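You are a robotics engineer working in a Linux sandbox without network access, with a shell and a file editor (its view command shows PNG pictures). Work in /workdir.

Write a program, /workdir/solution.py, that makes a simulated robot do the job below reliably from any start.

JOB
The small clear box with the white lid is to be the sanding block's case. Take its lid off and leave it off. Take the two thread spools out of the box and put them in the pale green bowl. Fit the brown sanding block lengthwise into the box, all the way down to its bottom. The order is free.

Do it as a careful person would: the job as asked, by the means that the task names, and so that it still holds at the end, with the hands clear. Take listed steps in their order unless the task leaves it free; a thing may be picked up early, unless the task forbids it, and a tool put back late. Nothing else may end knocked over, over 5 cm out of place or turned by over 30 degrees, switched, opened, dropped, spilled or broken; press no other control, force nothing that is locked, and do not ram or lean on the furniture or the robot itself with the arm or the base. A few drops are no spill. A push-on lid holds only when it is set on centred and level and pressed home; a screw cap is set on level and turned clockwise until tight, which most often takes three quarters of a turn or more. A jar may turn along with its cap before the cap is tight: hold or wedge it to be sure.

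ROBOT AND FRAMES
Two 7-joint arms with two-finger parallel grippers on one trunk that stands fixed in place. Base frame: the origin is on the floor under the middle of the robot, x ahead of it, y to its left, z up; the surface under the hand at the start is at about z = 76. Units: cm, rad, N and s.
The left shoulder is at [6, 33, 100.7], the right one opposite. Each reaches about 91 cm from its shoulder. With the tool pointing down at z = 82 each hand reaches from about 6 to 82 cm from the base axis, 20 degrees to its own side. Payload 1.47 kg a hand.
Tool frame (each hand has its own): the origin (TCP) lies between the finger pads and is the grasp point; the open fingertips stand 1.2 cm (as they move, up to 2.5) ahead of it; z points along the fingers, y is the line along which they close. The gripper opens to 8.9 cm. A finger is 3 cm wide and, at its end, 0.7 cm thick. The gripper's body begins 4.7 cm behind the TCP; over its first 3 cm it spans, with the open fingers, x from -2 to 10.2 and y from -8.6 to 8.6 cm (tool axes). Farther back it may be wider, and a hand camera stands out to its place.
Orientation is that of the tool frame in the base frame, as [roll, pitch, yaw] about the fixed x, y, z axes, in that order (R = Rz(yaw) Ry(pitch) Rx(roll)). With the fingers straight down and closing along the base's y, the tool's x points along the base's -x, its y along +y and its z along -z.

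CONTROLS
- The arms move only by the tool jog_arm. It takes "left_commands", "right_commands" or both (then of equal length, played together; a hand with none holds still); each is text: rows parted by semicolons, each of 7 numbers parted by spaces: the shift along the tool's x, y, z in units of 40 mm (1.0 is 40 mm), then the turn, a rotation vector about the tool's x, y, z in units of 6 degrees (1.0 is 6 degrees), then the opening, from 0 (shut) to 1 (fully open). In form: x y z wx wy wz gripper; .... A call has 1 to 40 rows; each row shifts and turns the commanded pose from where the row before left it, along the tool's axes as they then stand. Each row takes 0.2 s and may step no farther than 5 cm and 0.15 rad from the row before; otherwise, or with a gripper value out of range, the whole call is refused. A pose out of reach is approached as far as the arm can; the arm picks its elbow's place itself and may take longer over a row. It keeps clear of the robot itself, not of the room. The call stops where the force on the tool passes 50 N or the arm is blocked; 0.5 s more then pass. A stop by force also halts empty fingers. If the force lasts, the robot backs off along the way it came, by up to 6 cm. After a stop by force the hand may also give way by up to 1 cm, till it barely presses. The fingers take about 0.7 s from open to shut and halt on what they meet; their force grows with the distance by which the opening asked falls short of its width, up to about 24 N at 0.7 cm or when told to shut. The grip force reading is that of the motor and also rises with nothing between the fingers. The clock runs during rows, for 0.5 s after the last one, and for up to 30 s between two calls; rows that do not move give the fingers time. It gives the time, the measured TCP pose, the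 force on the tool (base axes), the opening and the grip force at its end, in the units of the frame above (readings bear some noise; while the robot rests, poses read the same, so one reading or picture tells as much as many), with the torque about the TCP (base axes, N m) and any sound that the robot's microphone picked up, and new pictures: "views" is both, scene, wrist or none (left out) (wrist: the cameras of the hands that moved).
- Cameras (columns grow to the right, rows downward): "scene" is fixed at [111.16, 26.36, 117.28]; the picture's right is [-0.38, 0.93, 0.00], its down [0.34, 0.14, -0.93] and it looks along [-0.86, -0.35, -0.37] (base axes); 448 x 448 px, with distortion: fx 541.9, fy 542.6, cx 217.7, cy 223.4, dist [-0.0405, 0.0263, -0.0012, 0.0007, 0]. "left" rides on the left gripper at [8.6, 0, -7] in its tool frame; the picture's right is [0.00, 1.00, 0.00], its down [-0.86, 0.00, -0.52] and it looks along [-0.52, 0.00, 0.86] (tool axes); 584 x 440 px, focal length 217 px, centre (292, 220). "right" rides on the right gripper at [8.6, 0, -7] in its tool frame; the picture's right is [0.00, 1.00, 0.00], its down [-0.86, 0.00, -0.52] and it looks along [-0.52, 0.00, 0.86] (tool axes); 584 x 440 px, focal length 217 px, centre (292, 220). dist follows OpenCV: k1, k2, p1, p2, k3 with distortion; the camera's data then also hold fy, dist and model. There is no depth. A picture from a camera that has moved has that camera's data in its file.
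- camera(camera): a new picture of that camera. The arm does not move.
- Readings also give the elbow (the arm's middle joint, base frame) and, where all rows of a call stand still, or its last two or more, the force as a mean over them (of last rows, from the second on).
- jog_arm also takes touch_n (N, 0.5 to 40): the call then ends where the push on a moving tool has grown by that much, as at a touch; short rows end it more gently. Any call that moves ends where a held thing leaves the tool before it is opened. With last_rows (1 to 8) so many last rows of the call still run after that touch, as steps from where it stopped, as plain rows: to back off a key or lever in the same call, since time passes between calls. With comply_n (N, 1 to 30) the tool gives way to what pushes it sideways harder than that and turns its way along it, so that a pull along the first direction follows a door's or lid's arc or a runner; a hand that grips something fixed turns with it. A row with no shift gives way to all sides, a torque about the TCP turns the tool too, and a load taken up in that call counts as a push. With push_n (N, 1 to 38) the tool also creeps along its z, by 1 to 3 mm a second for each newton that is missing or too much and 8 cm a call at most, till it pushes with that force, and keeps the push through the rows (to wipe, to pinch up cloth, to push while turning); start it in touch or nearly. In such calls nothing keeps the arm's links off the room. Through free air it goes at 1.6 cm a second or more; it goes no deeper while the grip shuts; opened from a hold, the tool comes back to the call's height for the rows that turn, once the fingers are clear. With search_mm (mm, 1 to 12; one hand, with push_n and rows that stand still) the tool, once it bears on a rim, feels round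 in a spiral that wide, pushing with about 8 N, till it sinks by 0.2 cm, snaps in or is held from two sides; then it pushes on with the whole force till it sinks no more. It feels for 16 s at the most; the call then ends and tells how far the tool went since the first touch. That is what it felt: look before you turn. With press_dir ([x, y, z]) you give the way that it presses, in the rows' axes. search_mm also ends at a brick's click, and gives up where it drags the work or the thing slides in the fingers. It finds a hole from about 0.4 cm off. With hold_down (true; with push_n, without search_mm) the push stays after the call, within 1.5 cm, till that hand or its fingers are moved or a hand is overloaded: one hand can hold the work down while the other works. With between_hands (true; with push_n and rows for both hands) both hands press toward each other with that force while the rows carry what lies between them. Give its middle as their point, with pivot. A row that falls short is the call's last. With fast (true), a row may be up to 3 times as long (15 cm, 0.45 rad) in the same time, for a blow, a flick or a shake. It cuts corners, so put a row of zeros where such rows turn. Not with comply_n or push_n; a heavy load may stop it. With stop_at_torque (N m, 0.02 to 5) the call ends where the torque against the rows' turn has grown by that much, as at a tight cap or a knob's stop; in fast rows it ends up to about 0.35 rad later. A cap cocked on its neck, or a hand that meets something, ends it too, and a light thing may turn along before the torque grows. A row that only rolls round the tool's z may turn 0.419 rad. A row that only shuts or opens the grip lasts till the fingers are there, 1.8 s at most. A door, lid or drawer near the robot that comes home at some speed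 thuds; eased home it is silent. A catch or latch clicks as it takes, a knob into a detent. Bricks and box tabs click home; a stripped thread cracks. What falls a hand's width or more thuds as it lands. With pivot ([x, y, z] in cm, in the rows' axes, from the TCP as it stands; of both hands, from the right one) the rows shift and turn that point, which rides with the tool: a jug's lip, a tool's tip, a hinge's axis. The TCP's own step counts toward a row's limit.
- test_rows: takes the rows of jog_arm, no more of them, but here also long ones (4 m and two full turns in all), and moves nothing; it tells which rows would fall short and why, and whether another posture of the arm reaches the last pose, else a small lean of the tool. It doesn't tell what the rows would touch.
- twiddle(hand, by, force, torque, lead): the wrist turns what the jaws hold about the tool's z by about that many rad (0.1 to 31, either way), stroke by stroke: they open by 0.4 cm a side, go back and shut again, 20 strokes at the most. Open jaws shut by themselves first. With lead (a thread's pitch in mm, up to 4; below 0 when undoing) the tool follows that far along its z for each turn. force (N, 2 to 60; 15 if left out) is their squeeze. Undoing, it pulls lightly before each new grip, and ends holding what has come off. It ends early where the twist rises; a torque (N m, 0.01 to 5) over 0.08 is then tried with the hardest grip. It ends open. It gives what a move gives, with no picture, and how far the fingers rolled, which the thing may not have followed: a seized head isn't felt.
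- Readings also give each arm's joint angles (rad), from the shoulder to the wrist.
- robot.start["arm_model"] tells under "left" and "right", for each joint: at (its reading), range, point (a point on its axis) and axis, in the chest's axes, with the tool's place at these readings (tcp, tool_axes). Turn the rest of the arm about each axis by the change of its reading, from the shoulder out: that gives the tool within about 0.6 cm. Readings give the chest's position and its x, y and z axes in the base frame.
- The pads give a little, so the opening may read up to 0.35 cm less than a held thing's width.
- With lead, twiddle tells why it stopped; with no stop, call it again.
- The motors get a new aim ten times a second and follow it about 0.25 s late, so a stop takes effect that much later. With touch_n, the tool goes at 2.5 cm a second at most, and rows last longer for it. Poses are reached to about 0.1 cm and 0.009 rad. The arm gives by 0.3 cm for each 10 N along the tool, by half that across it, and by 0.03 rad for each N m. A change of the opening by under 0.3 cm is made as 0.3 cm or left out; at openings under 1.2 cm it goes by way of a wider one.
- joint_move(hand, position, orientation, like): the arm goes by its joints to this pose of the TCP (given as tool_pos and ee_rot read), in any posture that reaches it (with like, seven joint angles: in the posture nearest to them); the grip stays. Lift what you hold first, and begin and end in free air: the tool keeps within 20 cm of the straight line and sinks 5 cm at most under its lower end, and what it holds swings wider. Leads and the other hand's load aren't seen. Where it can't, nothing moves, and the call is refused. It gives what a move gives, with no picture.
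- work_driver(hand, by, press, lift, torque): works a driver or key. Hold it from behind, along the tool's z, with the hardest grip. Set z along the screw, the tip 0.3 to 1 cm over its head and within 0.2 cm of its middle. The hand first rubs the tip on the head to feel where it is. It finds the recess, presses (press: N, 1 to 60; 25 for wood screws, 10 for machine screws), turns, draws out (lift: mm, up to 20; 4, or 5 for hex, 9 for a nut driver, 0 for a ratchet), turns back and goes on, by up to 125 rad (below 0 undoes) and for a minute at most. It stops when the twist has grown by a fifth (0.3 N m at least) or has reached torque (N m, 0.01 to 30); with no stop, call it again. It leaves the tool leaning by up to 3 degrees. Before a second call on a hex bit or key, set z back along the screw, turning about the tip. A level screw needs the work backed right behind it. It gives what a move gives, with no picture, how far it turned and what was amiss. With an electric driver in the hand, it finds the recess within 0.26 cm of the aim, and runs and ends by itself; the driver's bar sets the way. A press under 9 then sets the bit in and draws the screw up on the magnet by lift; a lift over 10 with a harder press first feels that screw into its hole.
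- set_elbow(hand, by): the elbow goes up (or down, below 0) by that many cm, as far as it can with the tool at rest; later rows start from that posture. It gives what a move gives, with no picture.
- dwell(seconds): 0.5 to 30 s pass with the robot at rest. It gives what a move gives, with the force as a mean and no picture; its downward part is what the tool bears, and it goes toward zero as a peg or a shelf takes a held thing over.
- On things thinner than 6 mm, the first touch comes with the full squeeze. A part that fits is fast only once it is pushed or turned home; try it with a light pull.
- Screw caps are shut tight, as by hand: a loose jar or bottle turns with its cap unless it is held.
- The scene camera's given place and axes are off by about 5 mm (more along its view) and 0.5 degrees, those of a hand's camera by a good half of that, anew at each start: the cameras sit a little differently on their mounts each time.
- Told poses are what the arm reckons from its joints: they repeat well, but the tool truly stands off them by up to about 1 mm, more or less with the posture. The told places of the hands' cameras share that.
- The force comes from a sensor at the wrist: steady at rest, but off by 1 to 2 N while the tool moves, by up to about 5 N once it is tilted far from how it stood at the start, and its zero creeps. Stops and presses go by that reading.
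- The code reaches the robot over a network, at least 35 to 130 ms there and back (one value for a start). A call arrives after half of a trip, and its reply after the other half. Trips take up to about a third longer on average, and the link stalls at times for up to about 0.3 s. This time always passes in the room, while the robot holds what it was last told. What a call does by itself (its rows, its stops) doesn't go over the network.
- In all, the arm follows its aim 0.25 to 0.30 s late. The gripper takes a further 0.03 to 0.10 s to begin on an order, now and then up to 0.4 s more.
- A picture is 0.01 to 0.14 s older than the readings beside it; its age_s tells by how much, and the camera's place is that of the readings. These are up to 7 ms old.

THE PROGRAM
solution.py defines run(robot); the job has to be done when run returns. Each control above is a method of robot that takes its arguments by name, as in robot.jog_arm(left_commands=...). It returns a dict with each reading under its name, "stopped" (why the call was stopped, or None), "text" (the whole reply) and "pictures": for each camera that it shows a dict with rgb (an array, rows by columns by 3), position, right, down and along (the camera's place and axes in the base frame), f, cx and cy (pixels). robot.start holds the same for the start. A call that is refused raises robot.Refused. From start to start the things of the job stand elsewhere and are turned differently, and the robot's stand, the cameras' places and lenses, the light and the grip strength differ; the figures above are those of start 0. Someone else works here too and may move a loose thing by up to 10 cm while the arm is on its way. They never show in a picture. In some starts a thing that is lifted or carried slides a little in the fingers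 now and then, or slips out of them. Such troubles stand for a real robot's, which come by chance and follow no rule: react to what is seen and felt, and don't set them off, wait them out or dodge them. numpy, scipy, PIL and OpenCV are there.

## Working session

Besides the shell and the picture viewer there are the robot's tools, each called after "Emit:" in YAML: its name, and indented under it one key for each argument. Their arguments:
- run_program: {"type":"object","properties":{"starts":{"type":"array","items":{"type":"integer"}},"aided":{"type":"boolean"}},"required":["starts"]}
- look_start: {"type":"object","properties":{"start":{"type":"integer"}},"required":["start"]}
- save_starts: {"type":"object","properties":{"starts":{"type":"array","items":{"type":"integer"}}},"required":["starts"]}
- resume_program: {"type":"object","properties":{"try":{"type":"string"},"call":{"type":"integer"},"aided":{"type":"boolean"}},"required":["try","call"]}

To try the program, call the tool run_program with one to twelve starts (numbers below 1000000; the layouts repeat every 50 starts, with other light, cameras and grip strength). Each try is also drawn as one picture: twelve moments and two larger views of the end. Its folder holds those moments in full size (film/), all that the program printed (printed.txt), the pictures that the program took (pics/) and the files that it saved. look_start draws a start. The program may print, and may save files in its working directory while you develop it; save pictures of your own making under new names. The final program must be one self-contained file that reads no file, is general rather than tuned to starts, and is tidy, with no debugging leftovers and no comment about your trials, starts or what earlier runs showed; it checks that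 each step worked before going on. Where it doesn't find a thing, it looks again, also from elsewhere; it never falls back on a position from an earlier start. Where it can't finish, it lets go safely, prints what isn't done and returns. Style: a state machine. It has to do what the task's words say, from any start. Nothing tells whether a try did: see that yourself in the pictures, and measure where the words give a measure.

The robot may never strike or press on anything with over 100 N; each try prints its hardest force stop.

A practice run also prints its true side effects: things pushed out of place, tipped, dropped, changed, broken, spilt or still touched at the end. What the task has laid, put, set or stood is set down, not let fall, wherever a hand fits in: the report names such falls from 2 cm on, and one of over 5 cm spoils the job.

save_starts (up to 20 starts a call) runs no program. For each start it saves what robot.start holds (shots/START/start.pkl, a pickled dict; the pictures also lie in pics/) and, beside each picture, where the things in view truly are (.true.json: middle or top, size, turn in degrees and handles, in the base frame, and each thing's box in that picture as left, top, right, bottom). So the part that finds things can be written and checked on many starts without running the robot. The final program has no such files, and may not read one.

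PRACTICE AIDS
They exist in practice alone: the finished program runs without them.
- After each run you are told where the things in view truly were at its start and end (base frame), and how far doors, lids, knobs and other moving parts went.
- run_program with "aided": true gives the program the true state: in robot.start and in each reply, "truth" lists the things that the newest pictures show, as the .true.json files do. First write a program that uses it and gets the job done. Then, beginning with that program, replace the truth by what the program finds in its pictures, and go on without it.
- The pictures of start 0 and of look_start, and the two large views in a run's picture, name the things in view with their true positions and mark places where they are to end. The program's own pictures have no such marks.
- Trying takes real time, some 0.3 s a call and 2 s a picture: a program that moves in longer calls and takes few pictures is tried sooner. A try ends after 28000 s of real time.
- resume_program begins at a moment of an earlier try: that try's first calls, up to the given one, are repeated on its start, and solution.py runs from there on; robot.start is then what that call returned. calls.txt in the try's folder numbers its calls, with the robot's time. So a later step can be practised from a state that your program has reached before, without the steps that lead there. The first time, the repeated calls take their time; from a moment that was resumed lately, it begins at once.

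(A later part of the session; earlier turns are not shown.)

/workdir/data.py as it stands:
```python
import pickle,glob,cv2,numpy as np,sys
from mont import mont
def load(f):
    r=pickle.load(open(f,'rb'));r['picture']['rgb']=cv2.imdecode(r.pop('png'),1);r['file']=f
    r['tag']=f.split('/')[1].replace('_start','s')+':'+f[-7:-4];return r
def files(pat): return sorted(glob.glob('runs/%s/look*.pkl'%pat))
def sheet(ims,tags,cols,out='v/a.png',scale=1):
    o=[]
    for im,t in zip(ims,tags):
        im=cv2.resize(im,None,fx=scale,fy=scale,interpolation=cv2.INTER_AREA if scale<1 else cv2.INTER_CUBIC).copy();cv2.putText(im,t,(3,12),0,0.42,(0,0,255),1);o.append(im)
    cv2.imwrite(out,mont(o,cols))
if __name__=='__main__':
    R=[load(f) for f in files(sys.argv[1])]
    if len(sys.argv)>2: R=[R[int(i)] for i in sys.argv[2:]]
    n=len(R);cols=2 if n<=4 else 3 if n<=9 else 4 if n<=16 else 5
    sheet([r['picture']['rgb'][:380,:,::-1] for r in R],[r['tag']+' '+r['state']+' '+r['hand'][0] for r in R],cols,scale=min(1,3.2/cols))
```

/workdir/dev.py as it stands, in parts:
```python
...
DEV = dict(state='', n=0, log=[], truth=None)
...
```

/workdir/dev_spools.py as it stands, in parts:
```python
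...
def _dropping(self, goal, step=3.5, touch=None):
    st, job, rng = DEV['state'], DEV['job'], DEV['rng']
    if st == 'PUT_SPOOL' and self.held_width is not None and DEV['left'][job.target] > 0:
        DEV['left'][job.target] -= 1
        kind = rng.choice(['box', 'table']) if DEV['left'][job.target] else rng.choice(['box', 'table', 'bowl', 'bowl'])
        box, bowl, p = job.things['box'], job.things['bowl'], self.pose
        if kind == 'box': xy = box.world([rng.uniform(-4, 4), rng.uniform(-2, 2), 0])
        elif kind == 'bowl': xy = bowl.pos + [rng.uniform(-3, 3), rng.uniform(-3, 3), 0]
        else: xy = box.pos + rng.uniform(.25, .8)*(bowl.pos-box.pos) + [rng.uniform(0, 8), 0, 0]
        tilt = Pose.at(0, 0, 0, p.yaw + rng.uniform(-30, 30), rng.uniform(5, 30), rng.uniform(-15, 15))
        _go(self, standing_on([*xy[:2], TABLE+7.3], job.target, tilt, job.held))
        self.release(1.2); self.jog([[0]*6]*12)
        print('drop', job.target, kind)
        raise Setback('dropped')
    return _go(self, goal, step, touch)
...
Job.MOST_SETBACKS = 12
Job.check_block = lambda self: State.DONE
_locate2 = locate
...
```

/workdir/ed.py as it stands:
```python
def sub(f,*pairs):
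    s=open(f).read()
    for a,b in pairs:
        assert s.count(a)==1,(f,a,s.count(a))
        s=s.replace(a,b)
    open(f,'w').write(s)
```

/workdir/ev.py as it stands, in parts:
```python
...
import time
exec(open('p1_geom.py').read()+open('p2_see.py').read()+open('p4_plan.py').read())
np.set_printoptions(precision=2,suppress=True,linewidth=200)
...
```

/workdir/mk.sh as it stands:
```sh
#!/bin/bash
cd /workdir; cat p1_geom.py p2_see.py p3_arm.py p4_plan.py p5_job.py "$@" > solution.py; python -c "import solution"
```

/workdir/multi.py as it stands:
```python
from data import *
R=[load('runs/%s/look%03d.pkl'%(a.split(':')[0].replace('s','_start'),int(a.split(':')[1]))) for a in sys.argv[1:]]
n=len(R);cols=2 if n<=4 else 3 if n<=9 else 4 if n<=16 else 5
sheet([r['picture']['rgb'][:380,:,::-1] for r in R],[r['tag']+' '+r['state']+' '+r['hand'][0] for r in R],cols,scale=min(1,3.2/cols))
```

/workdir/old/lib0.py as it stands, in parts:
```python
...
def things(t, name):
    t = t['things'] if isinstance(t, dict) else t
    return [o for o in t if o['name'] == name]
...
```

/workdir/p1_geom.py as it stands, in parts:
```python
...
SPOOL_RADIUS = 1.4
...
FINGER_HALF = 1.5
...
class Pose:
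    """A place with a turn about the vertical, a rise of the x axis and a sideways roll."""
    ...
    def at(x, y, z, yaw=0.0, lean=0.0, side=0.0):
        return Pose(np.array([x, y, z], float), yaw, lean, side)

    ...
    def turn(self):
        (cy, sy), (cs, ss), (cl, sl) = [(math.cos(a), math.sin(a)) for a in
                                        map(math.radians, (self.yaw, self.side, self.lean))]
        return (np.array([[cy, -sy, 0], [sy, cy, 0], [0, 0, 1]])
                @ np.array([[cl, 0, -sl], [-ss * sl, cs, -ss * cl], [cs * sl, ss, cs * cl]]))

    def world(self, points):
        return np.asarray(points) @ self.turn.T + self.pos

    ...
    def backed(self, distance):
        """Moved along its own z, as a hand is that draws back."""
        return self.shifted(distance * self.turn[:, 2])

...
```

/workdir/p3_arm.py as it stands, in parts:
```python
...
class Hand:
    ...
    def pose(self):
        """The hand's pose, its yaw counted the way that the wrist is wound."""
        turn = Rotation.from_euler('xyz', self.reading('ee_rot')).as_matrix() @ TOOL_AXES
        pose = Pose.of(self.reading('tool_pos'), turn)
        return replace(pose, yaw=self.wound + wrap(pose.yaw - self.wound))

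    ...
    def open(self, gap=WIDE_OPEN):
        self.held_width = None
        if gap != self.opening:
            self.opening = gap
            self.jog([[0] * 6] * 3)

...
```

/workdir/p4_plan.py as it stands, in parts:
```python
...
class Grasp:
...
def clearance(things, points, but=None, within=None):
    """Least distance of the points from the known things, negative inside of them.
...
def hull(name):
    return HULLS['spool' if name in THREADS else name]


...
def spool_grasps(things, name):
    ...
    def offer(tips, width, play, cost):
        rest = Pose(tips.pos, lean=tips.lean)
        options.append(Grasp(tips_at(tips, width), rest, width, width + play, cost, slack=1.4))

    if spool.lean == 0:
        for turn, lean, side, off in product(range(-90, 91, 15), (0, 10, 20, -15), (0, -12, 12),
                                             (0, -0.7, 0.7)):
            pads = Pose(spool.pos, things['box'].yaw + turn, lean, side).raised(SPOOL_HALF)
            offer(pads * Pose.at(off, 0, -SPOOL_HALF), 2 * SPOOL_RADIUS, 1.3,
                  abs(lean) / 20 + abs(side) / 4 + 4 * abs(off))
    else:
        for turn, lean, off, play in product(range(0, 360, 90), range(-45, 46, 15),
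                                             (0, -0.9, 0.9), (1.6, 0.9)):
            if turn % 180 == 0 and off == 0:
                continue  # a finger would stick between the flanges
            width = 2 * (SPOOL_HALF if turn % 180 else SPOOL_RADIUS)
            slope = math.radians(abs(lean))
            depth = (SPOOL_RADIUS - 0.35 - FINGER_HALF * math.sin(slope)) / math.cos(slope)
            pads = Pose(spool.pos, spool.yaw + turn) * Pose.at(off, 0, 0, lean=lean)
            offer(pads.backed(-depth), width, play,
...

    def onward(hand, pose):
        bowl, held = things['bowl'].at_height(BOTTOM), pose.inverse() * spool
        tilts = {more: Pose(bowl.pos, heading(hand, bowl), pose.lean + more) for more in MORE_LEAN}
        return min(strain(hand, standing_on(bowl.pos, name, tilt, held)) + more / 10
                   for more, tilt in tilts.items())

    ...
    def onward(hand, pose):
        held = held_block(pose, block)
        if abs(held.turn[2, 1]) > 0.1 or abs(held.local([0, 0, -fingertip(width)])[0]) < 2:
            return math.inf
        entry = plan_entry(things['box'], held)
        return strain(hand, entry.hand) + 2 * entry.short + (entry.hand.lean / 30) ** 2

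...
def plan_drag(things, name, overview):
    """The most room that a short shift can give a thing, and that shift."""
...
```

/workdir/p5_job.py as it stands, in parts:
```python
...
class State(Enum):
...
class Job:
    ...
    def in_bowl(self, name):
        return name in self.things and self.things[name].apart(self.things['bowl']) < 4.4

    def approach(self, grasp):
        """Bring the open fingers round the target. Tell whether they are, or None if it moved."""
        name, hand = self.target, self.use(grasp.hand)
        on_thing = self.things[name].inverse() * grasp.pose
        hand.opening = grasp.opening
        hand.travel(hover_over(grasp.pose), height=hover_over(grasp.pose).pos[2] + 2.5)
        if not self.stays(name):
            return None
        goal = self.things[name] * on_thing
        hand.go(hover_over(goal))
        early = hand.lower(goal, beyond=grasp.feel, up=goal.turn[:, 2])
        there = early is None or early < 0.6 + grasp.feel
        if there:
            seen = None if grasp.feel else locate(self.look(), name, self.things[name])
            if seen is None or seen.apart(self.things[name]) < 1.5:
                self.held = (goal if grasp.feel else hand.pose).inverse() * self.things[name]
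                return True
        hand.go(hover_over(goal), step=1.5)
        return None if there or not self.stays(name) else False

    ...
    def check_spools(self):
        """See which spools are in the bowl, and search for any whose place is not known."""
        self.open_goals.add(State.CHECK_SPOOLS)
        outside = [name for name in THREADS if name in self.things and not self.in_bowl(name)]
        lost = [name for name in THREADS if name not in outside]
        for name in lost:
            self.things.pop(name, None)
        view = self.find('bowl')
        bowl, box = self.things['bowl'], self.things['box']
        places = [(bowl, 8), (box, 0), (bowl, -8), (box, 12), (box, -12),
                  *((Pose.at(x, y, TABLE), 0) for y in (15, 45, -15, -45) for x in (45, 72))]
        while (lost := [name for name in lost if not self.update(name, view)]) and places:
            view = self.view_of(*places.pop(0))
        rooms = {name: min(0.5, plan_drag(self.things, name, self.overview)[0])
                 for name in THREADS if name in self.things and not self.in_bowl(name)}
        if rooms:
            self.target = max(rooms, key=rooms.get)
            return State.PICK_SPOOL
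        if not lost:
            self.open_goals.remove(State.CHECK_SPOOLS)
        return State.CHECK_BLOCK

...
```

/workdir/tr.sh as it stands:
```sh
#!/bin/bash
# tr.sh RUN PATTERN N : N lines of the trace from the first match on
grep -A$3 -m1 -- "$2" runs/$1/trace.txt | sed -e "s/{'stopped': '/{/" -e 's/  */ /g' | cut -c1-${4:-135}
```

Emit:
run_program:
  starts: [66,67,68,69,70,71]
  aided: true

```text
start 66: the program ran to its end; ended at 326 s after 186 calls; force stops 0; side effects: thread spool was dropped, not set down; thread spool was let fall 7 cm into its place; picture: runs/034_start66/film.png
truly, at the start (base frame, cm): notions box middle [53.0, -15.0, 79.0], turned 0.0 degrees; thread spool middle [50.0, -15.0, 78.5], turned -90.0 degrees; bead bowl middle [43.9, 9.2, 78.6], turned 110.0 degrees; thread spool middle [56.0, -15.0, 78.5], turned -90.0 degrees; sanding block middle [61.2, -3.3, 77.5], turned 91.0 degrees; lid middle [53.0, -15.0, 81.9], turned 0.0 degrees; glue stick middle [72.3, -34.9, 77.4], slid to 0.0 (shut 0.0, open 6.0); spring clamp middle [64.3, 20.5, 76.5], turned -75.0 degrees; fifth clamp jaw middle [65.5, 21.2, 76.5], turned to -0.0 degrees (shut 0.0, open 34.0)
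truly, at the end (base frame, cm): notions box middle [55.6, -15.4, 79.0], turned 2.0 degrees; thread spool middle [44.3, 8.5, 77.8], turned 94.0 degrees; bead bowl middle [43.5, 9.6, 78.6], turned 114.0 degrees; thread spool middle [42.7, 10.9, 77.8], turned -65.0 degrees; sanding block middle [61.2, -3.3, 77.5], turned 91.0 degrees; lid middle [53.3, -32.9, 77.8], turned 2.0 degrees; sponge middle [66.0, -72.5, 77.6]
truly, parts that move: glue stick slides from 0 (shut) to 60 (open) mm: 0 at the start, 0 to 0 on the way, 0 at the end; fifth clamp jaw turns from 0 (shut) to 34 (open) degrees: -0 at the start, -0 to -0 on the way, -0 at the end; first clamp jaw turns from 0 (shut) to 34 (open) degrees: -0 at the start, -0 to -0 on the way, -0 at the end; second clamp jaw turns from 0 (shut) to 34 (open) degrees: -0 at the start, -0 to -0 on the way, -0 at the end; fourth clamp jaw turns from 0 (shut) to 34 (open) degrees: -0 at the start, -0 to -0 on the way, -0 at the end; third clamp jaw turns from 0 (shut) to 34 (open) degrees: -0 at the start, -0 to -0 on the way, -0 at the end
n8 PARK_LID: the right hand lost what it held
drop yellow box
n13 PUT_SPOOL: dropped
drop yellow bowl
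n18 PUT_SPOOL: dropped
drop green table
n23 PUT_SPOOL: dropped
drop green box
n28 PUT_SPOOL: dropped
n31 PICK_SPOOL: the fingers do not get round the green spool
n35 PICK_SPOOL: the fingers do not get round the green spool
Not done: the block down in the box
looks 43 cpu 17 press []

start 67: the program ran to its end; ended at 299 s after 174 calls; force stops 0; side effects: thread spool was dropped, not set down; thread spool was let fall 7 cm into its place; picture: runs/034_start67/film.png
truly, at the start (base frame, cm): notions box middle [58.0, -5.0, 79.0], turned 0.0 degrees; thread spool middle [55.0, -5.0, 78.5], turned -90.0 degrees; bead bowl middle [46.8, 32.1, 78.6], turned -104.0 degrees; thread spool middle [61.0, -5.0, 78.5], turned -90.0 degrees; sanding block middle [65.5, 19.8, 77.5], turned -107.0 degrees; lid middle [58.0, -5.0, 81.9], turned 0.0 degrees; spring clamp middle [69.3, 30.5, 76.5], turned -75.0 degrees; fifth clamp jaw middle [70.5, 31.1, 76.5], turned to -0.0 degrees (shut 0.0, open 34.0)
truly, at the end (base frame, cm): notions box middle [57.8, -5.0, 79.0], turned -2.0 degrees; thread spool middle [46.4, 31.3, 77.8], turned 130.0 degrees; bead bowl middle [47.1, 32.3, 78.6], turned -105.0 degrees; thread spool middle [48.3, 33.9, 78.1], turned 64.0 degrees; sanding block middle [65.5, 19.8, 77.5], turned -107.0 degrees; lid middle [57.9, -24.0, 77.8], turned 0.0 degrees; third clamp jaw middle [69.8, 43.4, 76.5], turned to -0.0 degrees (shut 0.0, open 34.0); first clamp jaw middle [70.4, 54.1, 76.5], turned to -0.0 degrees (shut 0.0, open 34.0); spring clamp middle [71.0, 52.8, 76.5], turned 10.0 degrees; spring clamp middle [71.2, 47.9, 76.5], turned -12.0 degrees; second clamp jaw middle [71.2, 49.3, 76.5], turned to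 -0.0 degrees (shut 0.0, open 34.0); spring clamp middle [70.6, 42.3, 76.5], turned 22.0 degrees; spring clamp middle [71.3, 37.0, 76.5], turned -24.0 degrees; fourth clamp jaw middle [71.5, 38.3, 76.5], turned to -0.0 degrees (shut 0.0, open 34.0); spring clamp middle [69.3, 30.5, 76.5], turned -75.0 degrees
truly, parts that move: fifth clamp jaw turns from 0 (shut) to 34 (open) degrees: -0 at the start, -0 to -0 on the way, -0 at the end; third clamp jaw turns from 0 (shut) to 34 (open) degrees: -0 at the start, -0 to -0 on the way, -0 at the end; first clamp jaw turns from 0 (shut) to 34 (open) degrees: -0 at the start, -0 to -0 on the way, -0 at the end; second clamp jaw turns from 0 (shut) to 34 (open) degrees: -0 at the start, -0 to -0 on the way, -0 at the end; fourth clamp jaw turns from 0 (shut) to 34 (open) degrees: -0 at the start, -0 to -0 on the way, -0 at the end; glue stick slides from 0 (shut) to 60 (open) mm: 0 at the start, 0 to 0 on the way, 0 at the end
drop yellow table
n12 PUT_SPOOL: dropped
drop yellow bowl
n17 PUT_SPOOL: dropped
! see n18 CHECK_LID yellow: None | ([61.0, -5.1, 78.5], -90.0, 0)
drop green box
n22 PUT_SPOOL: dropped
drop green table
n27 PUT_SPOOL: dropped
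Not done: the block down in the box
looks 42 cpu 16 press []

start 68: the program ran to its end; ended at 304 s after 176 calls; force stops 0; side effects: thread spool was dropped, not set down; thread spool was let fall 7 cm into its place; picture: runs/034_start68/film.png
truly, at the start (base frame, cm): notions box middle [53.0, -15.0, 79.0], turned 0.0 degrees; thread spool middle [50.0, -15.0, 78.5], turned -90.0 degrees; bead bowl middle [46.1, 18.9, 78.6], turned 158.0 degrees; thread spool middle [56.0, -15.0, 78.5], turned -90.0 degrees; sanding block middle [65.7, 9.1, 77.5], turned -168.0 degrees; lid middle [53.0, -15.0, 81.9], turned 0.0 degrees; spring clamp middle [64.3, 20.5, 76.5], turned -75.0 degrees; fifth clamp jaw middle [65.5, 21.2, 76.5], turned to -0.0 degrees (shut 0.0, open 34.0)
truly, at the end (base frame, cm): notions box middle [53.0, -14.8, 79.0], turned -2.0 degrees; thread spool middle [47.4, 18.4, 77.8], turned -169.0 degrees; bead bowl middle [48.3, 19.3, 78.6], turned 153.0 degrees; thread spool middle [49.6, 20.4, 77.8], turned 33.0 degrees; sanding block middle [65.7, 9.1, 77.5], turned -168.0 degrees; lid middle [53.8, -33.8, 77.8], turned 0.0 degrees; first clamp jaw middle [65.4, 44.1, 76.5], turned to -0.0 degrees (shut 0.0, open 34.0); spring clamp middle [66.0, 42.8, 76.5], turned 10.0 degrees; second clamp jaw middle [66.2, 39.3, 76.5], turned to -0.0 degrees (shut 0.0, open 34.0); spring clamp middle [66.2, 37.9, 76.5], turned -12.0 degrees; third clamp jaw middle [64.8, 33.4, 76.5], turned to -0.0 degrees (shut 0.0, open 34.0); spring clamp middle [65.6, 32.3, 76.5], turned 22.0 degrees; wire wreath ring middle [73.0, 58.0, 76.7], turned -78.0 degrees; fourth clamp jaw middle [66.5, 28.3, 76.5], turned to -0.0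 degrees (shut 0.0, open 34.0); spring clamp middle [66.3, 27.0, 76.5], turned -24.0 degrees
truly, parts that move: fifth clamp jaw turns from 0 (shut) to 34 (open) degrees: -0 at the start, -0 to -0 on the way, -0 at the end; first clamp jaw turns from 0 (shut) to 34 (open) degrees: -0 at the start, -0 to -0 on the way, -0 at the end; second clamp jaw turns from 0 (shut) to 34 (open) degrees: -0 at the start, -0 to -0 on the way, -0 at the end; third clamp jaw turns from 0 (shut) to 34 (open) degrees: -0 at the start, -0 to -0 on the way, -0 at the end; fourth clamp jaw turns from 0 (shut) to 34 (open) degrees: -0 at the start, -0 to -0 on the way, -0 at the end; glue stick slides from 0 (shut) to 60 (open) mm: 0 at the start, 0 to 0 on the way, 0 at the end; glue gun switch slides from 0 (shut) to 6 (open) mm: -0 at the start, -0 to -0 on the way, -0 at the end
drop yellow box
n12 PUT_SPOOL: dropped
drop yellow bowl
n17 PUT_SPOOL: dropped
! see n18 CHECK_LID yellow: None | ([56.0, -15.0, 78.5], -92.0, 0)
moved 5.7 see n20 PICK_SPOOL green: 50.6 -15.5 78.5 y0 l0 s0 | ([50.6, -15.6, 78.5], -89.0, 0)
drop green table
n23 PUT_SPOOL: dropped
! see n24 CHECK_LID green: None | ([38.5, -3.3, 77.4], -86.0, 90)
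drop green table
n28 PUT_SPOOL: dropped
Not done: the block down in the box
looks 41 cpu 15 press []

start 69: the program ran to its end; ended at 465 s after 247 calls; force stops 0; side effects: thread spool was dropped, not set down; thread spool was dropped, not set down; thread spool was let fall 6 cm into its place; thread spool was let fall 7 cm into its place; picture: runs/034_start69/film.png
truly, at the start (base frame, cm): notions box middle [53.0, -10.0, 79.0], turned 0.0 degrees; thread spool middle [50.0, -10.0, 78.5], turned -90.0 degrees; bead bowl middle [41.8, 23.1, 78.6], turned -18.0 degrees; thread spool middle [56.0, -10.0, 78.5], turned -90.0 degrees; sanding block middle [61.0, 3.4, 77.5], turned -119.0 degrees; lid middle [53.0, -10.0, 81.9], turned 0.0 degrees; spring clamp middle [64.3, 25.5, 76.5], turned -75.0 degrees; fifth clamp jaw middle [65.5, 26.2, 76.5], turned to -0.0 degrees (shut 0.0, open 34.0); spring clamp middle [66.3, 32.0, 76.5], turned -24.0 degrees; fourth clamp jaw middle [66.5, 33.3, 76.5], turned to -0.0 degrees (shut 0.0, open 34.0); spring clamp middle [65.6, 37.3, 76.5], turned 22.0 degrees; third clamp jaw middle [64.8, 38.4, 76.5], turned to -0.0 degrees (shut 0.0, open 34.0); glue stick middle [72.3, -29.9, 77.4], slid to 0.0 (shut 0.0, open 6.0)
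truly, at the end (base frame, cm): notions box middle [53.5, -9.6, 79.0], turned -1.0 degrees; thread spool middle [42.8, 22.3, 78.9], turned 19.0 degrees; bead bowl middle [41.8, 23.1, 78.6], turned -18.0 degrees; thread spool middle [41.4, 21.7, 77.8], turned -128.0 degrees; sanding block middle [61.0, 3.4, 77.5], turned -119.0 degrees; lid middle [53.8, -27.8, 77.8], turned -1.0 degrees; first clamp jaw middle [65.4, 49.1, 76.5], turned to -0.0 degrees (shut 0.0, open 34.0); spring clamp middle [66.0, 47.8, 76.5], turned 10.0 degrees; second clamp jaw middle [66.2, 44.3, 76.5], turned to -0.0 degrees (shut 0.0, open 34.0); spring clamp middle [66.2, 42.9, 76.5], turned -12.0 degrees; third clamp jaw middle [64.8, 38.4, 76.5], turned to -0.0 degrees (shut 0.0, open 34.0); spring clamp middle [65.6, 37.3, 76.5], turned 22.0 degrees; fourth clamp jaw middle [66.5, 33.3, 76.5], turned to -0.0 degrees (shut 0.0, open 34.0); spring clamp middle [66.3, 32.0, 76.5], turned -24.0 degrees; spring clamp middle [64.3, 25.5, 76.5], turned -75.0 degrees; fifth clamp jaw middle [65.5, 26.2, 76.5], turned to -0.0 degrees (shut 0.0, open 34.0)
truly, parts that move: fifth clamp jaw turns from 0 (shut) to 34 (open) degrees: -0 at the start, -0 to -0 on the way, -0 at the end; fourth clamp jaw turns from 0 (shut) to 34 (open) degrees: -0 at the start, -0 to -0 on the way, -0 at the end; third clamp jaw turns from 0 (shut) to 34 (open) degrees: -0 at the start, -0 to -0 on the way, -0 at the end; glue stick slides from 0 (shut) to 60 (open) mm: 0 at the start, 0 to 0 on the way, 0 at the end; first clamp jaw turns from 0 (shut) to 34 (open) degrees: -0 at the start, -0 to -0 on the way, -0 at the end; second clamp jaw turns from 0 (shut) to 34 (open) degrees: -0 at the start, -0 to -0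 on the way, -0 at the end; glue gun switch slides from 0 (shut) to 6 (open) mm: -0 at the start, -0 to -0 on the way, -0 at the end; glue gun trigger turns from 0 (shut) to 17 (open) degrees: -0 at the start, -0 to -0 on the way, -0 at the end
drop yellow box
n12 PUT_SPOOL: dropped
n15 PICK_SPOOL: the fingers do not get round the yellow spool
drop green box
n19 PUT_SPOOL: dropped
n22 PICK_SPOOL: the fingers do not get round the yellow spool
n24 PICK_SPOOL: the fingers do not get round the green spool
n26 PICK_SPOOL: the fingers do not get round the yellow spool
n28 PICK_SPOOL: the fingers do not get round the yellow spool
drop green bowl
n34 PUT_SPOOL: dropped
! see n35 CHECK_LID green: None | ([49.6, -11.1, 77.8], 81.0, 90)
n37 PICK_SPOOL: the fingers do not get round the yellow spool
n39 PICK_SPOOL: the fingers do not get round the yellow spool
drop yellow bowl
n43 PUT_SPOOL: dropped
! see n44 CHECK_LID yellow: None | ([41.4, 21.7, 77.8], -128.0, 90)
! see n45 CHECK_SPOOLS yellow: 43.3 21.4 78.5 y0 l0 s0 | ([42.8, 22.3, 78.9], 19.0, 141)
Not done: both spools in the bowl; the block down in the box
looks 59 cpu 19 press []

start 70: the program ran to its end; ended at 335 s after 182 calls; force stops 0; side effects: thread spool was dropped, not set down; thread spool was let fall 7 cm into its place; picture: runs/034_start70/film.png
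truly, at the start (base frame, cm): notions box middle [53.0, -15.0, 79.0], turned 0.0 degrees; thread spool middle [50.0, -15.0, 78.5], turned -90.0 degrees; bead bowl middle [43.6, 21.8, 78.6], turned 139.0 degrees; thread spool middle [56.0, -15.0, 78.5], turned -90.0 degrees; sanding block middle [67.8, -9.1, 77.5], turned -81.0 degrees; lid middle [53.0, -15.0, 81.9], turned 0.0 degrees; spring clamp middle [64.3, 20.5, 76.5], turned -75.0 degrees; fifth clamp jaw middle [65.5, 21.2, 76.5], turned to -0.0 degrees (shut 0.0, open 34.0); spring clamp middle [66.3, 27.0, 76.5], turned -24.0 degrees; fourth clamp jaw middle [66.5, 28.3, 76.5], turned to -0.0 degrees (shut 0.0, open 34.0); spring clamp middle [65.6, 32.3, 76.5], turned 22.0 degrees; third clamp jaw middle [64.8, 33.4, 76.5], turned to -0.0 degrees (shut 0.0, open 34.0); glue stick middle [72.3, -34.9, 77.4], slid to 0.0 (shut 0.0, open 6.0); spring clamp middle [66.2, 37.9, 76.5], turned -12.0 degrees
truly, at the end (base frame, cm): notions box middle [52.0, -14.3, 79.0], turned -2.0 degrees; thread spool middle [43.2, 21.1, 77.8], turned 6.0 degrees; bead bowl middle [44.6, 21.4, 78.6], turned 142.0 degrees; thread spool middle [45.6, 22.3, 77.8], turned -162.0 degrees; sanding block middle [67.8, -9.1, 77.5], turned -81.0 degrees; lid middle [53.8, -34.0, 77.8], turned 0.0 degrees; second clamp jaw middle [66.2, 39.3, 76.5], turned to -0.0 degrees (shut 0.0, open 34.0); spring clamp middle [66.2, 37.9, 76.5], turned -12.0 degrees; third clamp jaw middle [64.8, 33.4, 76.5], turned to -0.0 degrees (shut 0.0, open 34.0); spring clamp middle [65.6, 32.3, 76.5], turned 22.0 degrees; sponge middle [66.0, -72.5, 77.6]; fourth clamp jaw middle [66.5, 28.3, 76.5], turned to -0.0 degrees (shut 0.0, open 34.0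); spring clamp middle [66.3, 27.0, 76.5], turned -24.0 degrees; glue stick middle [72.3, -34.9, 77.4], slid to 0.0 (shut 0.0, open 6.0)
truly, parts that move: fifth clamp jaw turns from 0 (shut) to 34 (open) degrees: -0 at the start, -0 to -0 on the way, -0 at the end; fourth clamp jaw turns from 0 (shut) to 34 (open) degrees: -0 at the start, -0 to -0 on the way, -0 at the end; third clamp jaw turns from 0 (shut) to 34 (open) degrees: -0 at the start, -0 to -0 on the way, -0 at the end; glue stick slides from 0 (shut) to 60 (open) mm: 0 at the start, 0 to 0 on the way, 0 at the end; first clamp jaw turns from 0 (shut) to 34 (open) degrees: -0 at the start, -0 to -0 on the way, -0 at the end; second clamp jaw turns from 0 (shut) to 34 (open) degrees: -0 at the start, -0 to -0 on the way, -0 at the end; glue gun trigger turns from 0 (shut) to 17 (open) degrees: -0 at the start, -0 to -0 on the way, -0 at the end
drop yellow box
n12 PUT_SPOOL: dropped
drop yellow table
n19 PUT_SPOOL: dropped
! see n25 PUT_SPOOL green: None | ([56.4, -14.7, 78.5], -91.0, 0)
! see n27 PUT_SPOOL green: None | ([56.4, -14.7, 78.5], -91.0, 0)
drop green box
n32 PUT_SPOOL: dropped
n35 PICK_SPOOL: the fingers do not get round the green spool
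drop green bowl
n39 PUT_SPOOL: dropped
! see n40 CHECK_LID green: None | ([43.2, 21.1, 77.8], 6.0, 90)
Not done: the block down in the box
looks 42 cpu 15 press []

start 71: the program ran to its end; ended at 413 s after 216 calls; force stops 0; side effects: thread spool was dropped, not set down; thread spool was let fall 6 cm into its place; picture: runs/034_start71/film.png
truly, at the start (base frame, cm): notions box middle [58.0, -10.0, 79.0], turned 0.0 degrees; thread spool middle [55.0, -10.0, 78.5], turned -90.0 degrees; bead bowl middle [52.4, 23.1, 78.6], turned -57.0 degrees; thread spool middle [61.0, -10.0, 78.5], turned -90.0 degrees; sanding block middle [73.0, 6.5, 77.5], turned -93.0 degrees; lid middle [58.0, -10.0, 81.9], turned 0.0 degrees; spring clamp middle [69.3, 25.5, 76.5], turned -75.0 degrees; fifth clamp jaw middle [70.5, 26.1, 76.5], turned to -0.0 degrees (shut 0.0, open 34.0); spring clamp middle [71.3, 32.0, 76.5], turned -24.0 degrees; fourth clamp jaw middle [71.5, 33.3, 76.5], turned to -0.0 degrees (shut 0.0, open 34.0); spring clamp middle [70.6, 37.3, 76.5], turned 22.0 degrees; third clamp jaw middle [69.8, 38.4, 76.5], turned to -0.0 degrees (shut 0.0, open 34.0)
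truly, at the end (base frame, cm): notions box middle [59.3, -11.2, 79.0], turned 2.0 degrees; thread spool middle [59.4, -12.3, 77.8], turned 121.0 degrees; bead bowl middle [51.9, 23.7, 78.6], turned -54.0 degrees; thread spool middle [62.3, -10.1, 77.8], turned -149.0 degrees; sanding block middle [73.0, 6.5, 77.5], turned -93.0 degrees; lid middle [57.8, -29.9, 77.8], turned 0.0 degrees; first clamp jaw middle [70.4, 49.1, 76.5], turned to -0.0 degrees (shut 0.0, open 34.0); spring clamp middle [71.0, 47.8, 76.5], turned 10.0 degrees; spring clamp middle [71.2, 42.9, 76.5], turned -12.0 degrees; second clamp jaw middle [71.2, 44.3, 76.5], turned to -0.0 degrees (shut 0.0, open 34.0); third clamp jaw middle [69.8, 38.4, 76.5], turned to -0.0 degrees (shut 0.0, open 34.0); spring clamp middle [70.6, 37.3, 76.5], turned 22.0 degrees
truly, parts that move: fifth clamp jaw turns from 0 (shut) to 34 (open) degrees: -0 at the start, -0 to -0 on the way, -0 at the end; fourth clamp jaw turns from 0 (shut) to 34 (open) degrees: -0 at the start, -0 to -0 on the way, -0 at the end; third clamp jaw turns from 0 (shut) to 34 (open) degrees: -0 at the start, -0 to -0 on the way, -0 at the end; first clamp jaw turns from 0 (shut) to 34 (open) degrees: -0 at the start, -0 to -0 on the way, -0 at the end; second clamp jaw turns from 0 (shut) to 34 (open) degrees: -0 at the start, -0 to -0 on the way, -0 at the end; glue stick slides from 0 (shut) to 60 (open) mm: 0 at the start, 0 to 0 on the way, 0 at the end
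drop yellow table
n12 PUT_SPOOL: dropped
drop yellow box
n17 PUT_SPOOL: dropped
n20 PICK_SPOOL: the fingers do not get round the yellow spool
n24 PICK_SPOOL: the fingers do not get round the yellow spool
moved 3.5 see n26 PICK_SPOOL green: 64.6 -9.5 78.5 y0 l0 s0 | ([64.6, -9.7, 78.5], -87.0, 0)
n27 PICK_SPOOL: the fingers do not get round the green spool
! see n27 DRAG_CLEAR green: 62.9 -8.0 78.5 y0 l0 s0 | ([63.7, -8.9, 78.9], -94.0, 31)
n29 PICK_SPOOL: the fingers do not get round the yellow spool
n31 PICK_SPOOL: the fingers do not get round the yellow spool
n33 PICK_SPOOL: the fingers do not get round the yellow spool
n35 PICK_SPOOL: the fingers do not get round the yellow spool
n37 PICK_SPOOL: the fingers do not get round the yellow spool
n39 PICK_SPOOL: the fingers do not get round the yellow spool
n41 PICK_SPOOL: the fingers do not get round the yellow spool
n43 PICK_SPOOL: the fingers do not get round the yellow spool
Not done: both spools in the bowl; the block down in the box
looks 43 cpu 13 press []
```

```bash
cd /workdir && grep 'see n\(1[89]\|2[0-9]\|3[0-5]\) .*\(yellow\|green\|box\)\|^DRAG' runs/034_start71/trace.txt | cut -c1-110 | sed -e 's/  */ /g'; python multi.py 034s71:18 034s71:20 034s71:24 034s71:27 034s71:29 034s71:33
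```

```text
 see n18 CHECK_LID box: 58.0 -10.0 76.0 y2 l-0 s0 | ([58.1, -10.2, 79.0], 1.0, 0)
 see n18 CHECK_LID yellow: 55.4 -10.9 77.6 y8 l90 s0 | ([55.3, -11.2, 77.8], 95.0, 90)
 see n18 CHECK_LID green: 61.1 -10.0 78.5 y0 l0 s0 | ([61.1, -10.2, 78.5], -89.0, 0)
DRAG_CLEAR 154s n20
 see n20 DRAG_CLEAR yellow: 56.2 -9.4 77.6 y4 l90 s0 | ([56.1, -9.6, 77.8], 91.0, 90)
 see n22 PICK_SPOOL yellow: 55.9 -9.2 77.6 y4 l90 s0 | ([56.1, -9.6, 77.8], 91.0, 90)
 see n23 PICK_SPOOL yellow: 55.6 -9.2 77.6 y4 l90 s0 | ([55.9, -9.6, 77.8], 92.0, 90)
DRAG_CLEAR 192s n24
 see n24 DRAG_CLEAR yellow: 61.2 -10.4 77.6 y24 l90 s0 | ([61.1, -10.6, 77.8], 113.0, 90)
 see n26 PICK_SPOOL green: 64.6 -9.5 78.5 y0 l0 s0 | ([64.6, -9.7, 78.5], -87.0, 0)
DRAG_CLEAR 224s n27
 see n27 DRAG_CLEAR green: 62.9 -8.0 78.5 y0 l0 s0 | ([63.7, -8.9, 78.9], -94.0, 31)
DRAG_CLEAR 245s n29
 see n29 DRAG_CLEAR yellow: 59.6 -12.1 77.6 y28 l90 s0 | ([59.6, -12.3, 77.8], 117.0, 90)
DRAG_CLEAR 268s n31
 see n31 DRAG_CLEAR yellow: 59.4 -12.0 77.6 y32 l90 s0 | ([59.3, -12.3, 77.8], 120.0, 90)
DRAG_CLEAR 291s n33
 see n33 DRAG_CLEAR yellow: 59.4 -12.1 77.6 y32 l90 s0 | ([59.3, -12.3, 77.8], 120.0, 90)
DRAG_CLEAR 314s n35
 see n35 DRAG_CLEAR yellow: 59.4 -12.1 77.6 y32 l90 s0 | ([59.3, -12.3, 77.8], 121.0, 90)
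DRAG_CLEAR 340s n37
DRAG_CLEAR 364s n39
DRAG_CLEAR 387s n41
```

View /workdir/v/a.png

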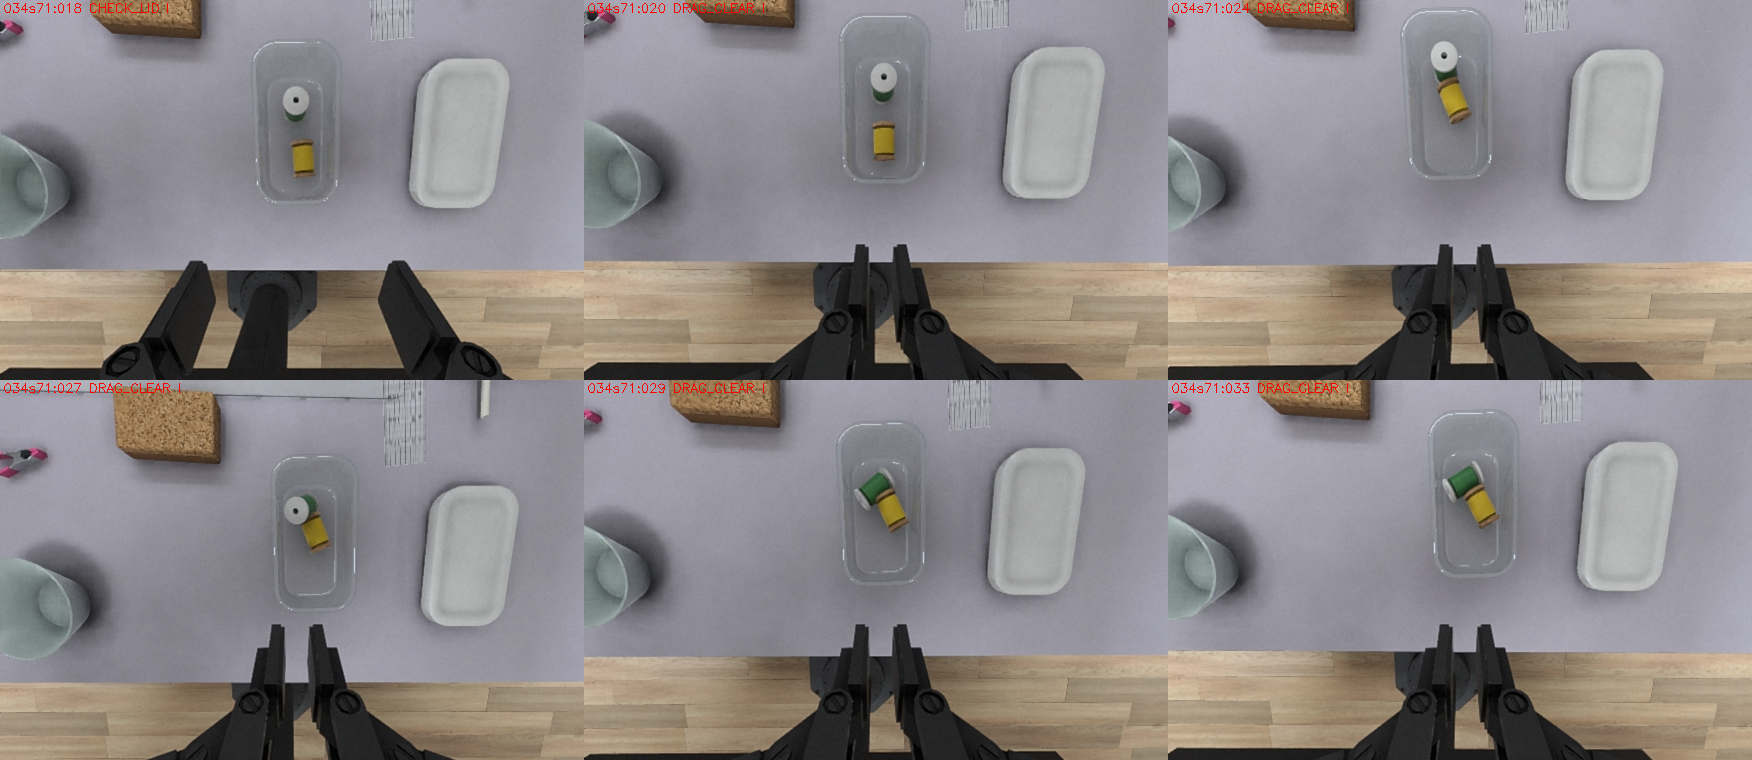

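```bash
cd /workdir; ./tr.sh 034_start71 'see n22 ' 22 105; echo ...; ./tr.sh 034_start71 'DRAG_CLEAR 291s' 7 105
```

```text
 see n22 PICK_SPOOL yellow: 55.9 -9.2 77.6 y4 l90 s0 | ([56.1, -9.6, 77.8], 91.0, 90)
 185.2 l [55.84 -9.21 86.41] -86 -0 0 F [0.1, -0.3, -0.1] gap 5.2 
 188.4 l [55.9 -9.16 80.26] -86 -0 0 F [0.6, 0.0, -0.2] gap 5.2 4 
 190.2 l [55.92 -9.26 79.86] -86 -0 -0 F [0.8, -0.3, 0.5] gap 5.2 3 {stopped in row 6 (left hand): the fo
 191.8 l [55.85 -9.14 86.49] -86 0 0 F [0.3, -0.4, -0.7] gap 5.2 
 see n23 PICK_SPOOL yellow: 55.6 -9.2 77.6 y4 l90 s0 | ([55.9, -9.6, 77.8], 92.0, 90)
DRAG_CLEAR 192s n24
 193.8 l [55.85 -9.13 86.52] -86 0 0 F [0.4, -0.4, -0.4] gap 0.0 
 195.4 l [55.85 -9.16 88.18] -86 0 0 F [0.3, -0.3, -0.1] gap 0.0 
 198.8 l [55.7 -9.38 88.14] 2 0 0 F [0.4, -0.2, 0.0] gap 0.0 
 201.8 l [55.87 -9.41 82.4 ] 2 0 0 F [0.4, -0.3, -0.1] gap 0.0 4 
 204.6 l [55.83 -9.41 81.1 ] 2 -0 0 F [0.5, -0.3, 0.4] gap 0.0 3 {stopped in row 11 (left hand): the forc
 207.6 l [ 57.01 -11.53 81.03] 2 -0 0 F [-0.8, 0.2, 3.7] gap 0.0 
 209.7 l [ 57.06 -11.51 87.24] 2 -0 0 F [0.6, -0.5, -0.3] gap 0.0 
 211.1 l [ 57.08 -11.5 87.27] 2 -0 0 F [0.4, -0.4, -0.3] gap 1.28 
 212.1 l [ 57.05 -11.47 88.95] 2 -0 0 F [0.5, -0.3, -0.4] gap 1.28 
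 214.3 l [ 46.01 -11.3 96.08] -0 22 -0 F [0.0, -0.1, -0.5] gap 1.28 
 see n24 DRAG_CLEAR yellow: 61.2 -10.4 77.6 y24 l90 s0 | ([61.1, -10.6, 77.8], 113.0, 90)
CHECK_SPOOLS 214s n25
 217.6 l [40.66 23.76 95.95] -0 22 -0 F [0.4, -0.7, -0.7] gap 1.28 
 see n25 CHECK_SPOOLS bowl: 51.8 23.9 76.0 y0 l0 s0 | ([51.9, 23.7, 78.6], -54.0, 0)
PICK_SPOOL 218s n26
 221.9 l [61.15 -9.99 89.17] 47 0 -0 F [0.6, 0.0, -0.2] gap 4.08 
...
DRAG_CLEAR 291s n33
 292.4 l [40.72 23.74 96.08] 0 22 0 F [-0.2, -0.1, -0.7] gap 0.0 
 296.1 l [ 58.62 -11.77 87.99] 2 15 0 F [-0.1, 0.1, -0.7] gap 0.0 
 299.3 l [ 58.59 -11.85 82.43] 1 15 0 F [0.1, -0.1, -0.6] gap 0.0 4 
 302.4 l [ 58.59 -11.94 81.15] 1 15 0 F [0.1, -0.1, -0.1] gap 0.0 3 {stopped in row 12 (left hand): the f
 305.4 l [57.67 -9.76 79.77] 1 15 -0 F [0.1, -0.1, -0.3] gap 0.0 
 307.4 l [57.69 -9.77 86.32] 1 15 -0 F [0.4, -0.5, -0.8] gap 0.0 
 308.9 l [57.7 -9.78 86.33] 1 15 -0 F [0.0, -0.3, -0.6] gap 1.28 
```

```bash
cd /workdir && python - <<'EOF'
from ed import sub
s=open('p4_plan.py').read()
old=s[s.index("        for turn, lean, off, play in product(range(0, 360, 90)"):s.index("    def onward(hand, pose):\n        bowl")]
new='''        for turn, lean, side, off, play in product(range(0, 360, 30), (0, 20, 40, -20),
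                                                   (0, -10, 10, -20, 20), (0, -0.9, 0.9), (1.6, 0.9)):
            if turn % 180 == 0 and off == 0:
                continue  # a finger would stick between the flanges
            pads = Pose(spool.pos, spool.yaw + turn) * Pose.at(off, 0, 0, 0, lean, side)
            width = np.ptp(spool.world(hull(name)) @ Pose(spool.pos, pads.yaw).turn[:, 1])
            dip = np.abs(pads.turn[2, :2]) @ [FINGER_HALF, (width + play) / 2 + 0.7]
            offer(pads.backed((dip + 0.3 - SPOOL_RADIUS) / pads.turn[2, 2]), width, play,
                  (lean / 20) ** 2 + abs(side) / 4 + 2 * abs(off) + 4 * bool(turn % 90) - 3 * play)

'''
sub('p4_plan.py',(old,new),("width, width + play, cost, slack=1.4))","width, round(width + play, 1), cost,\n                             slack=2.0))"))
EOF
cat > c18.py <<'EOF'
from ev import *
from multiprocessing import Pool
base=dict(box=Pose.at(58,-10,76),bowl=Pose.at(52,20,76))
def one(a):
    x,y,yaw=a;T=dict(base,yellow=Pose.at(58+x,-10+y,77.6,yaw,90))
    if clearance(T,T['yellow'].world(hull('yellow')),'yellow','box')<-0.05: return '      .     '
    G=spool_grasps(T,'yellow')
    if not G: return '    ----    '
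    g=G[0];return '%3.0f/%3.0f/%-4.0f'%(g.cost,g.pose.side,(g.pose.yaw-yaw)%180)
if __name__=='__main__':
    t=time.time();one((0,0,0));print(time.time()-t)
    with Pool(2) as p:
        for yaw in (0,30,60,90):
            for y in (0,0.8,1.7):
                print(yaw,y,*p.map(one,[(x,y,yaw) for x in (-4.8,-4,-3,-2,0,2,3,4,4.8)]))
EOF
python c18.py
```

```text
0.604384183883667
0 0       .       18/ 20/90     4/ 20/90     1/ 10/90    -3/  0/90    -0/-10/90     3/-20/90    17/-20/90         .     
0 0.8       .       18/ 20/120    5/ 10/90     1/ 10/90    -2/  0/90     0/-10/90     4/ 20/90    17/-20/60         .     
0 1.7       .            .        5/ 20/90     3/ 10/90    -1/  0/90     2/-10/90     5/-20/90         .            .     
30 0       .       13/ 20/90     9/ 20/90     5/ 10/60     1/  0/60     5/-10/60     8/ 20/90    12/ 20/90         .     
30 0.8       .       11/ 20/90    11/ 20/90     6/ 10/60     2/  0/60     5/ 10/60    10/ 20/90    14/-20/30         .     
30 1.7       .            .            .            .            .            .            .            .            .     
60 0       .        9/ 10/0      7/ 10/0      5/ 10/30     1/  0/30     4/-10/30     6/-10/0      9/-10/0          .     
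60 0.8       .       18/ 20/60     9/ 20/30     5/  0/0      1/  0/0      2/  0/0      7/-20/0      7/-20/0          .     
60 1.7       .            .            .            .            .            .            .            .            .     
90 0     ----       9/ 20/0      4/ 10/0      2/ 10/0     -2/  0/0      1/ 10/0      4/-10/0      9/-20/0        ----    
90 0.8       .        9/ 20/0      3/ 10/0      1/ 10/0     -2/  0/0      0/-10/0      3/-10/0      8/-20/0          .     
90 1.7       .            .            .            .            .            .            .            .            .     
```

```bash
cd /workdir && python - <<'EOF'
from ed import sub
sub('p5_job.py',
("""        rooms = {name: min(0.5, plan_drag(self.things, name, self.overview)[0])
                 for name in THREADS if name in self.things and not self.in_bowl(name)}
        if rooms:
            self.target = max(rooms, key=rooms.get)
""","""        if self.spools_outside():
            self.target = min(self.spools_outside(), key=self.awkwardness)
"""),
("""        outside = [name for name in THREADS if name in self.things and not self.in_bowl(name)]
        lost = [name for name in THREADS if name not in outside]
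""","""        lost = [name for name in THREADS if name not in self.spools_outside()]
"""),
("""    def approach(self, grasp):""","""    def spools_outside(self):
        return [name for name in THREADS if name in self.things and not self.in_bowl(name)]

    def awkwardness(self, name):
        \"\"\"Sorts the spools: one that can be grasped, stands and has room comes first.\"\"\"
        room, _ = plan_drag(self.things, name, self.overview)
        return not spool_grasps(self.things, name), -min(room, 0.5), self.things[name].lean

    def approach(self, grasp):"""))
sub('dev_spools.py',("kind = rng.choice(['box', 'table']) if DEV['left'][job.target] else rng.choice(['box', 'table', 'bowl', 'bowl'])","kind = rng.choice(['box', 'box', 'box', 'table'])"),
("Job.check_block = lambda self: State.DONE","Job.check_block = lambda self: State.DONE"))
EOF
./mk.sh dev.py dev_spools.py
```

```text
(no output)
```

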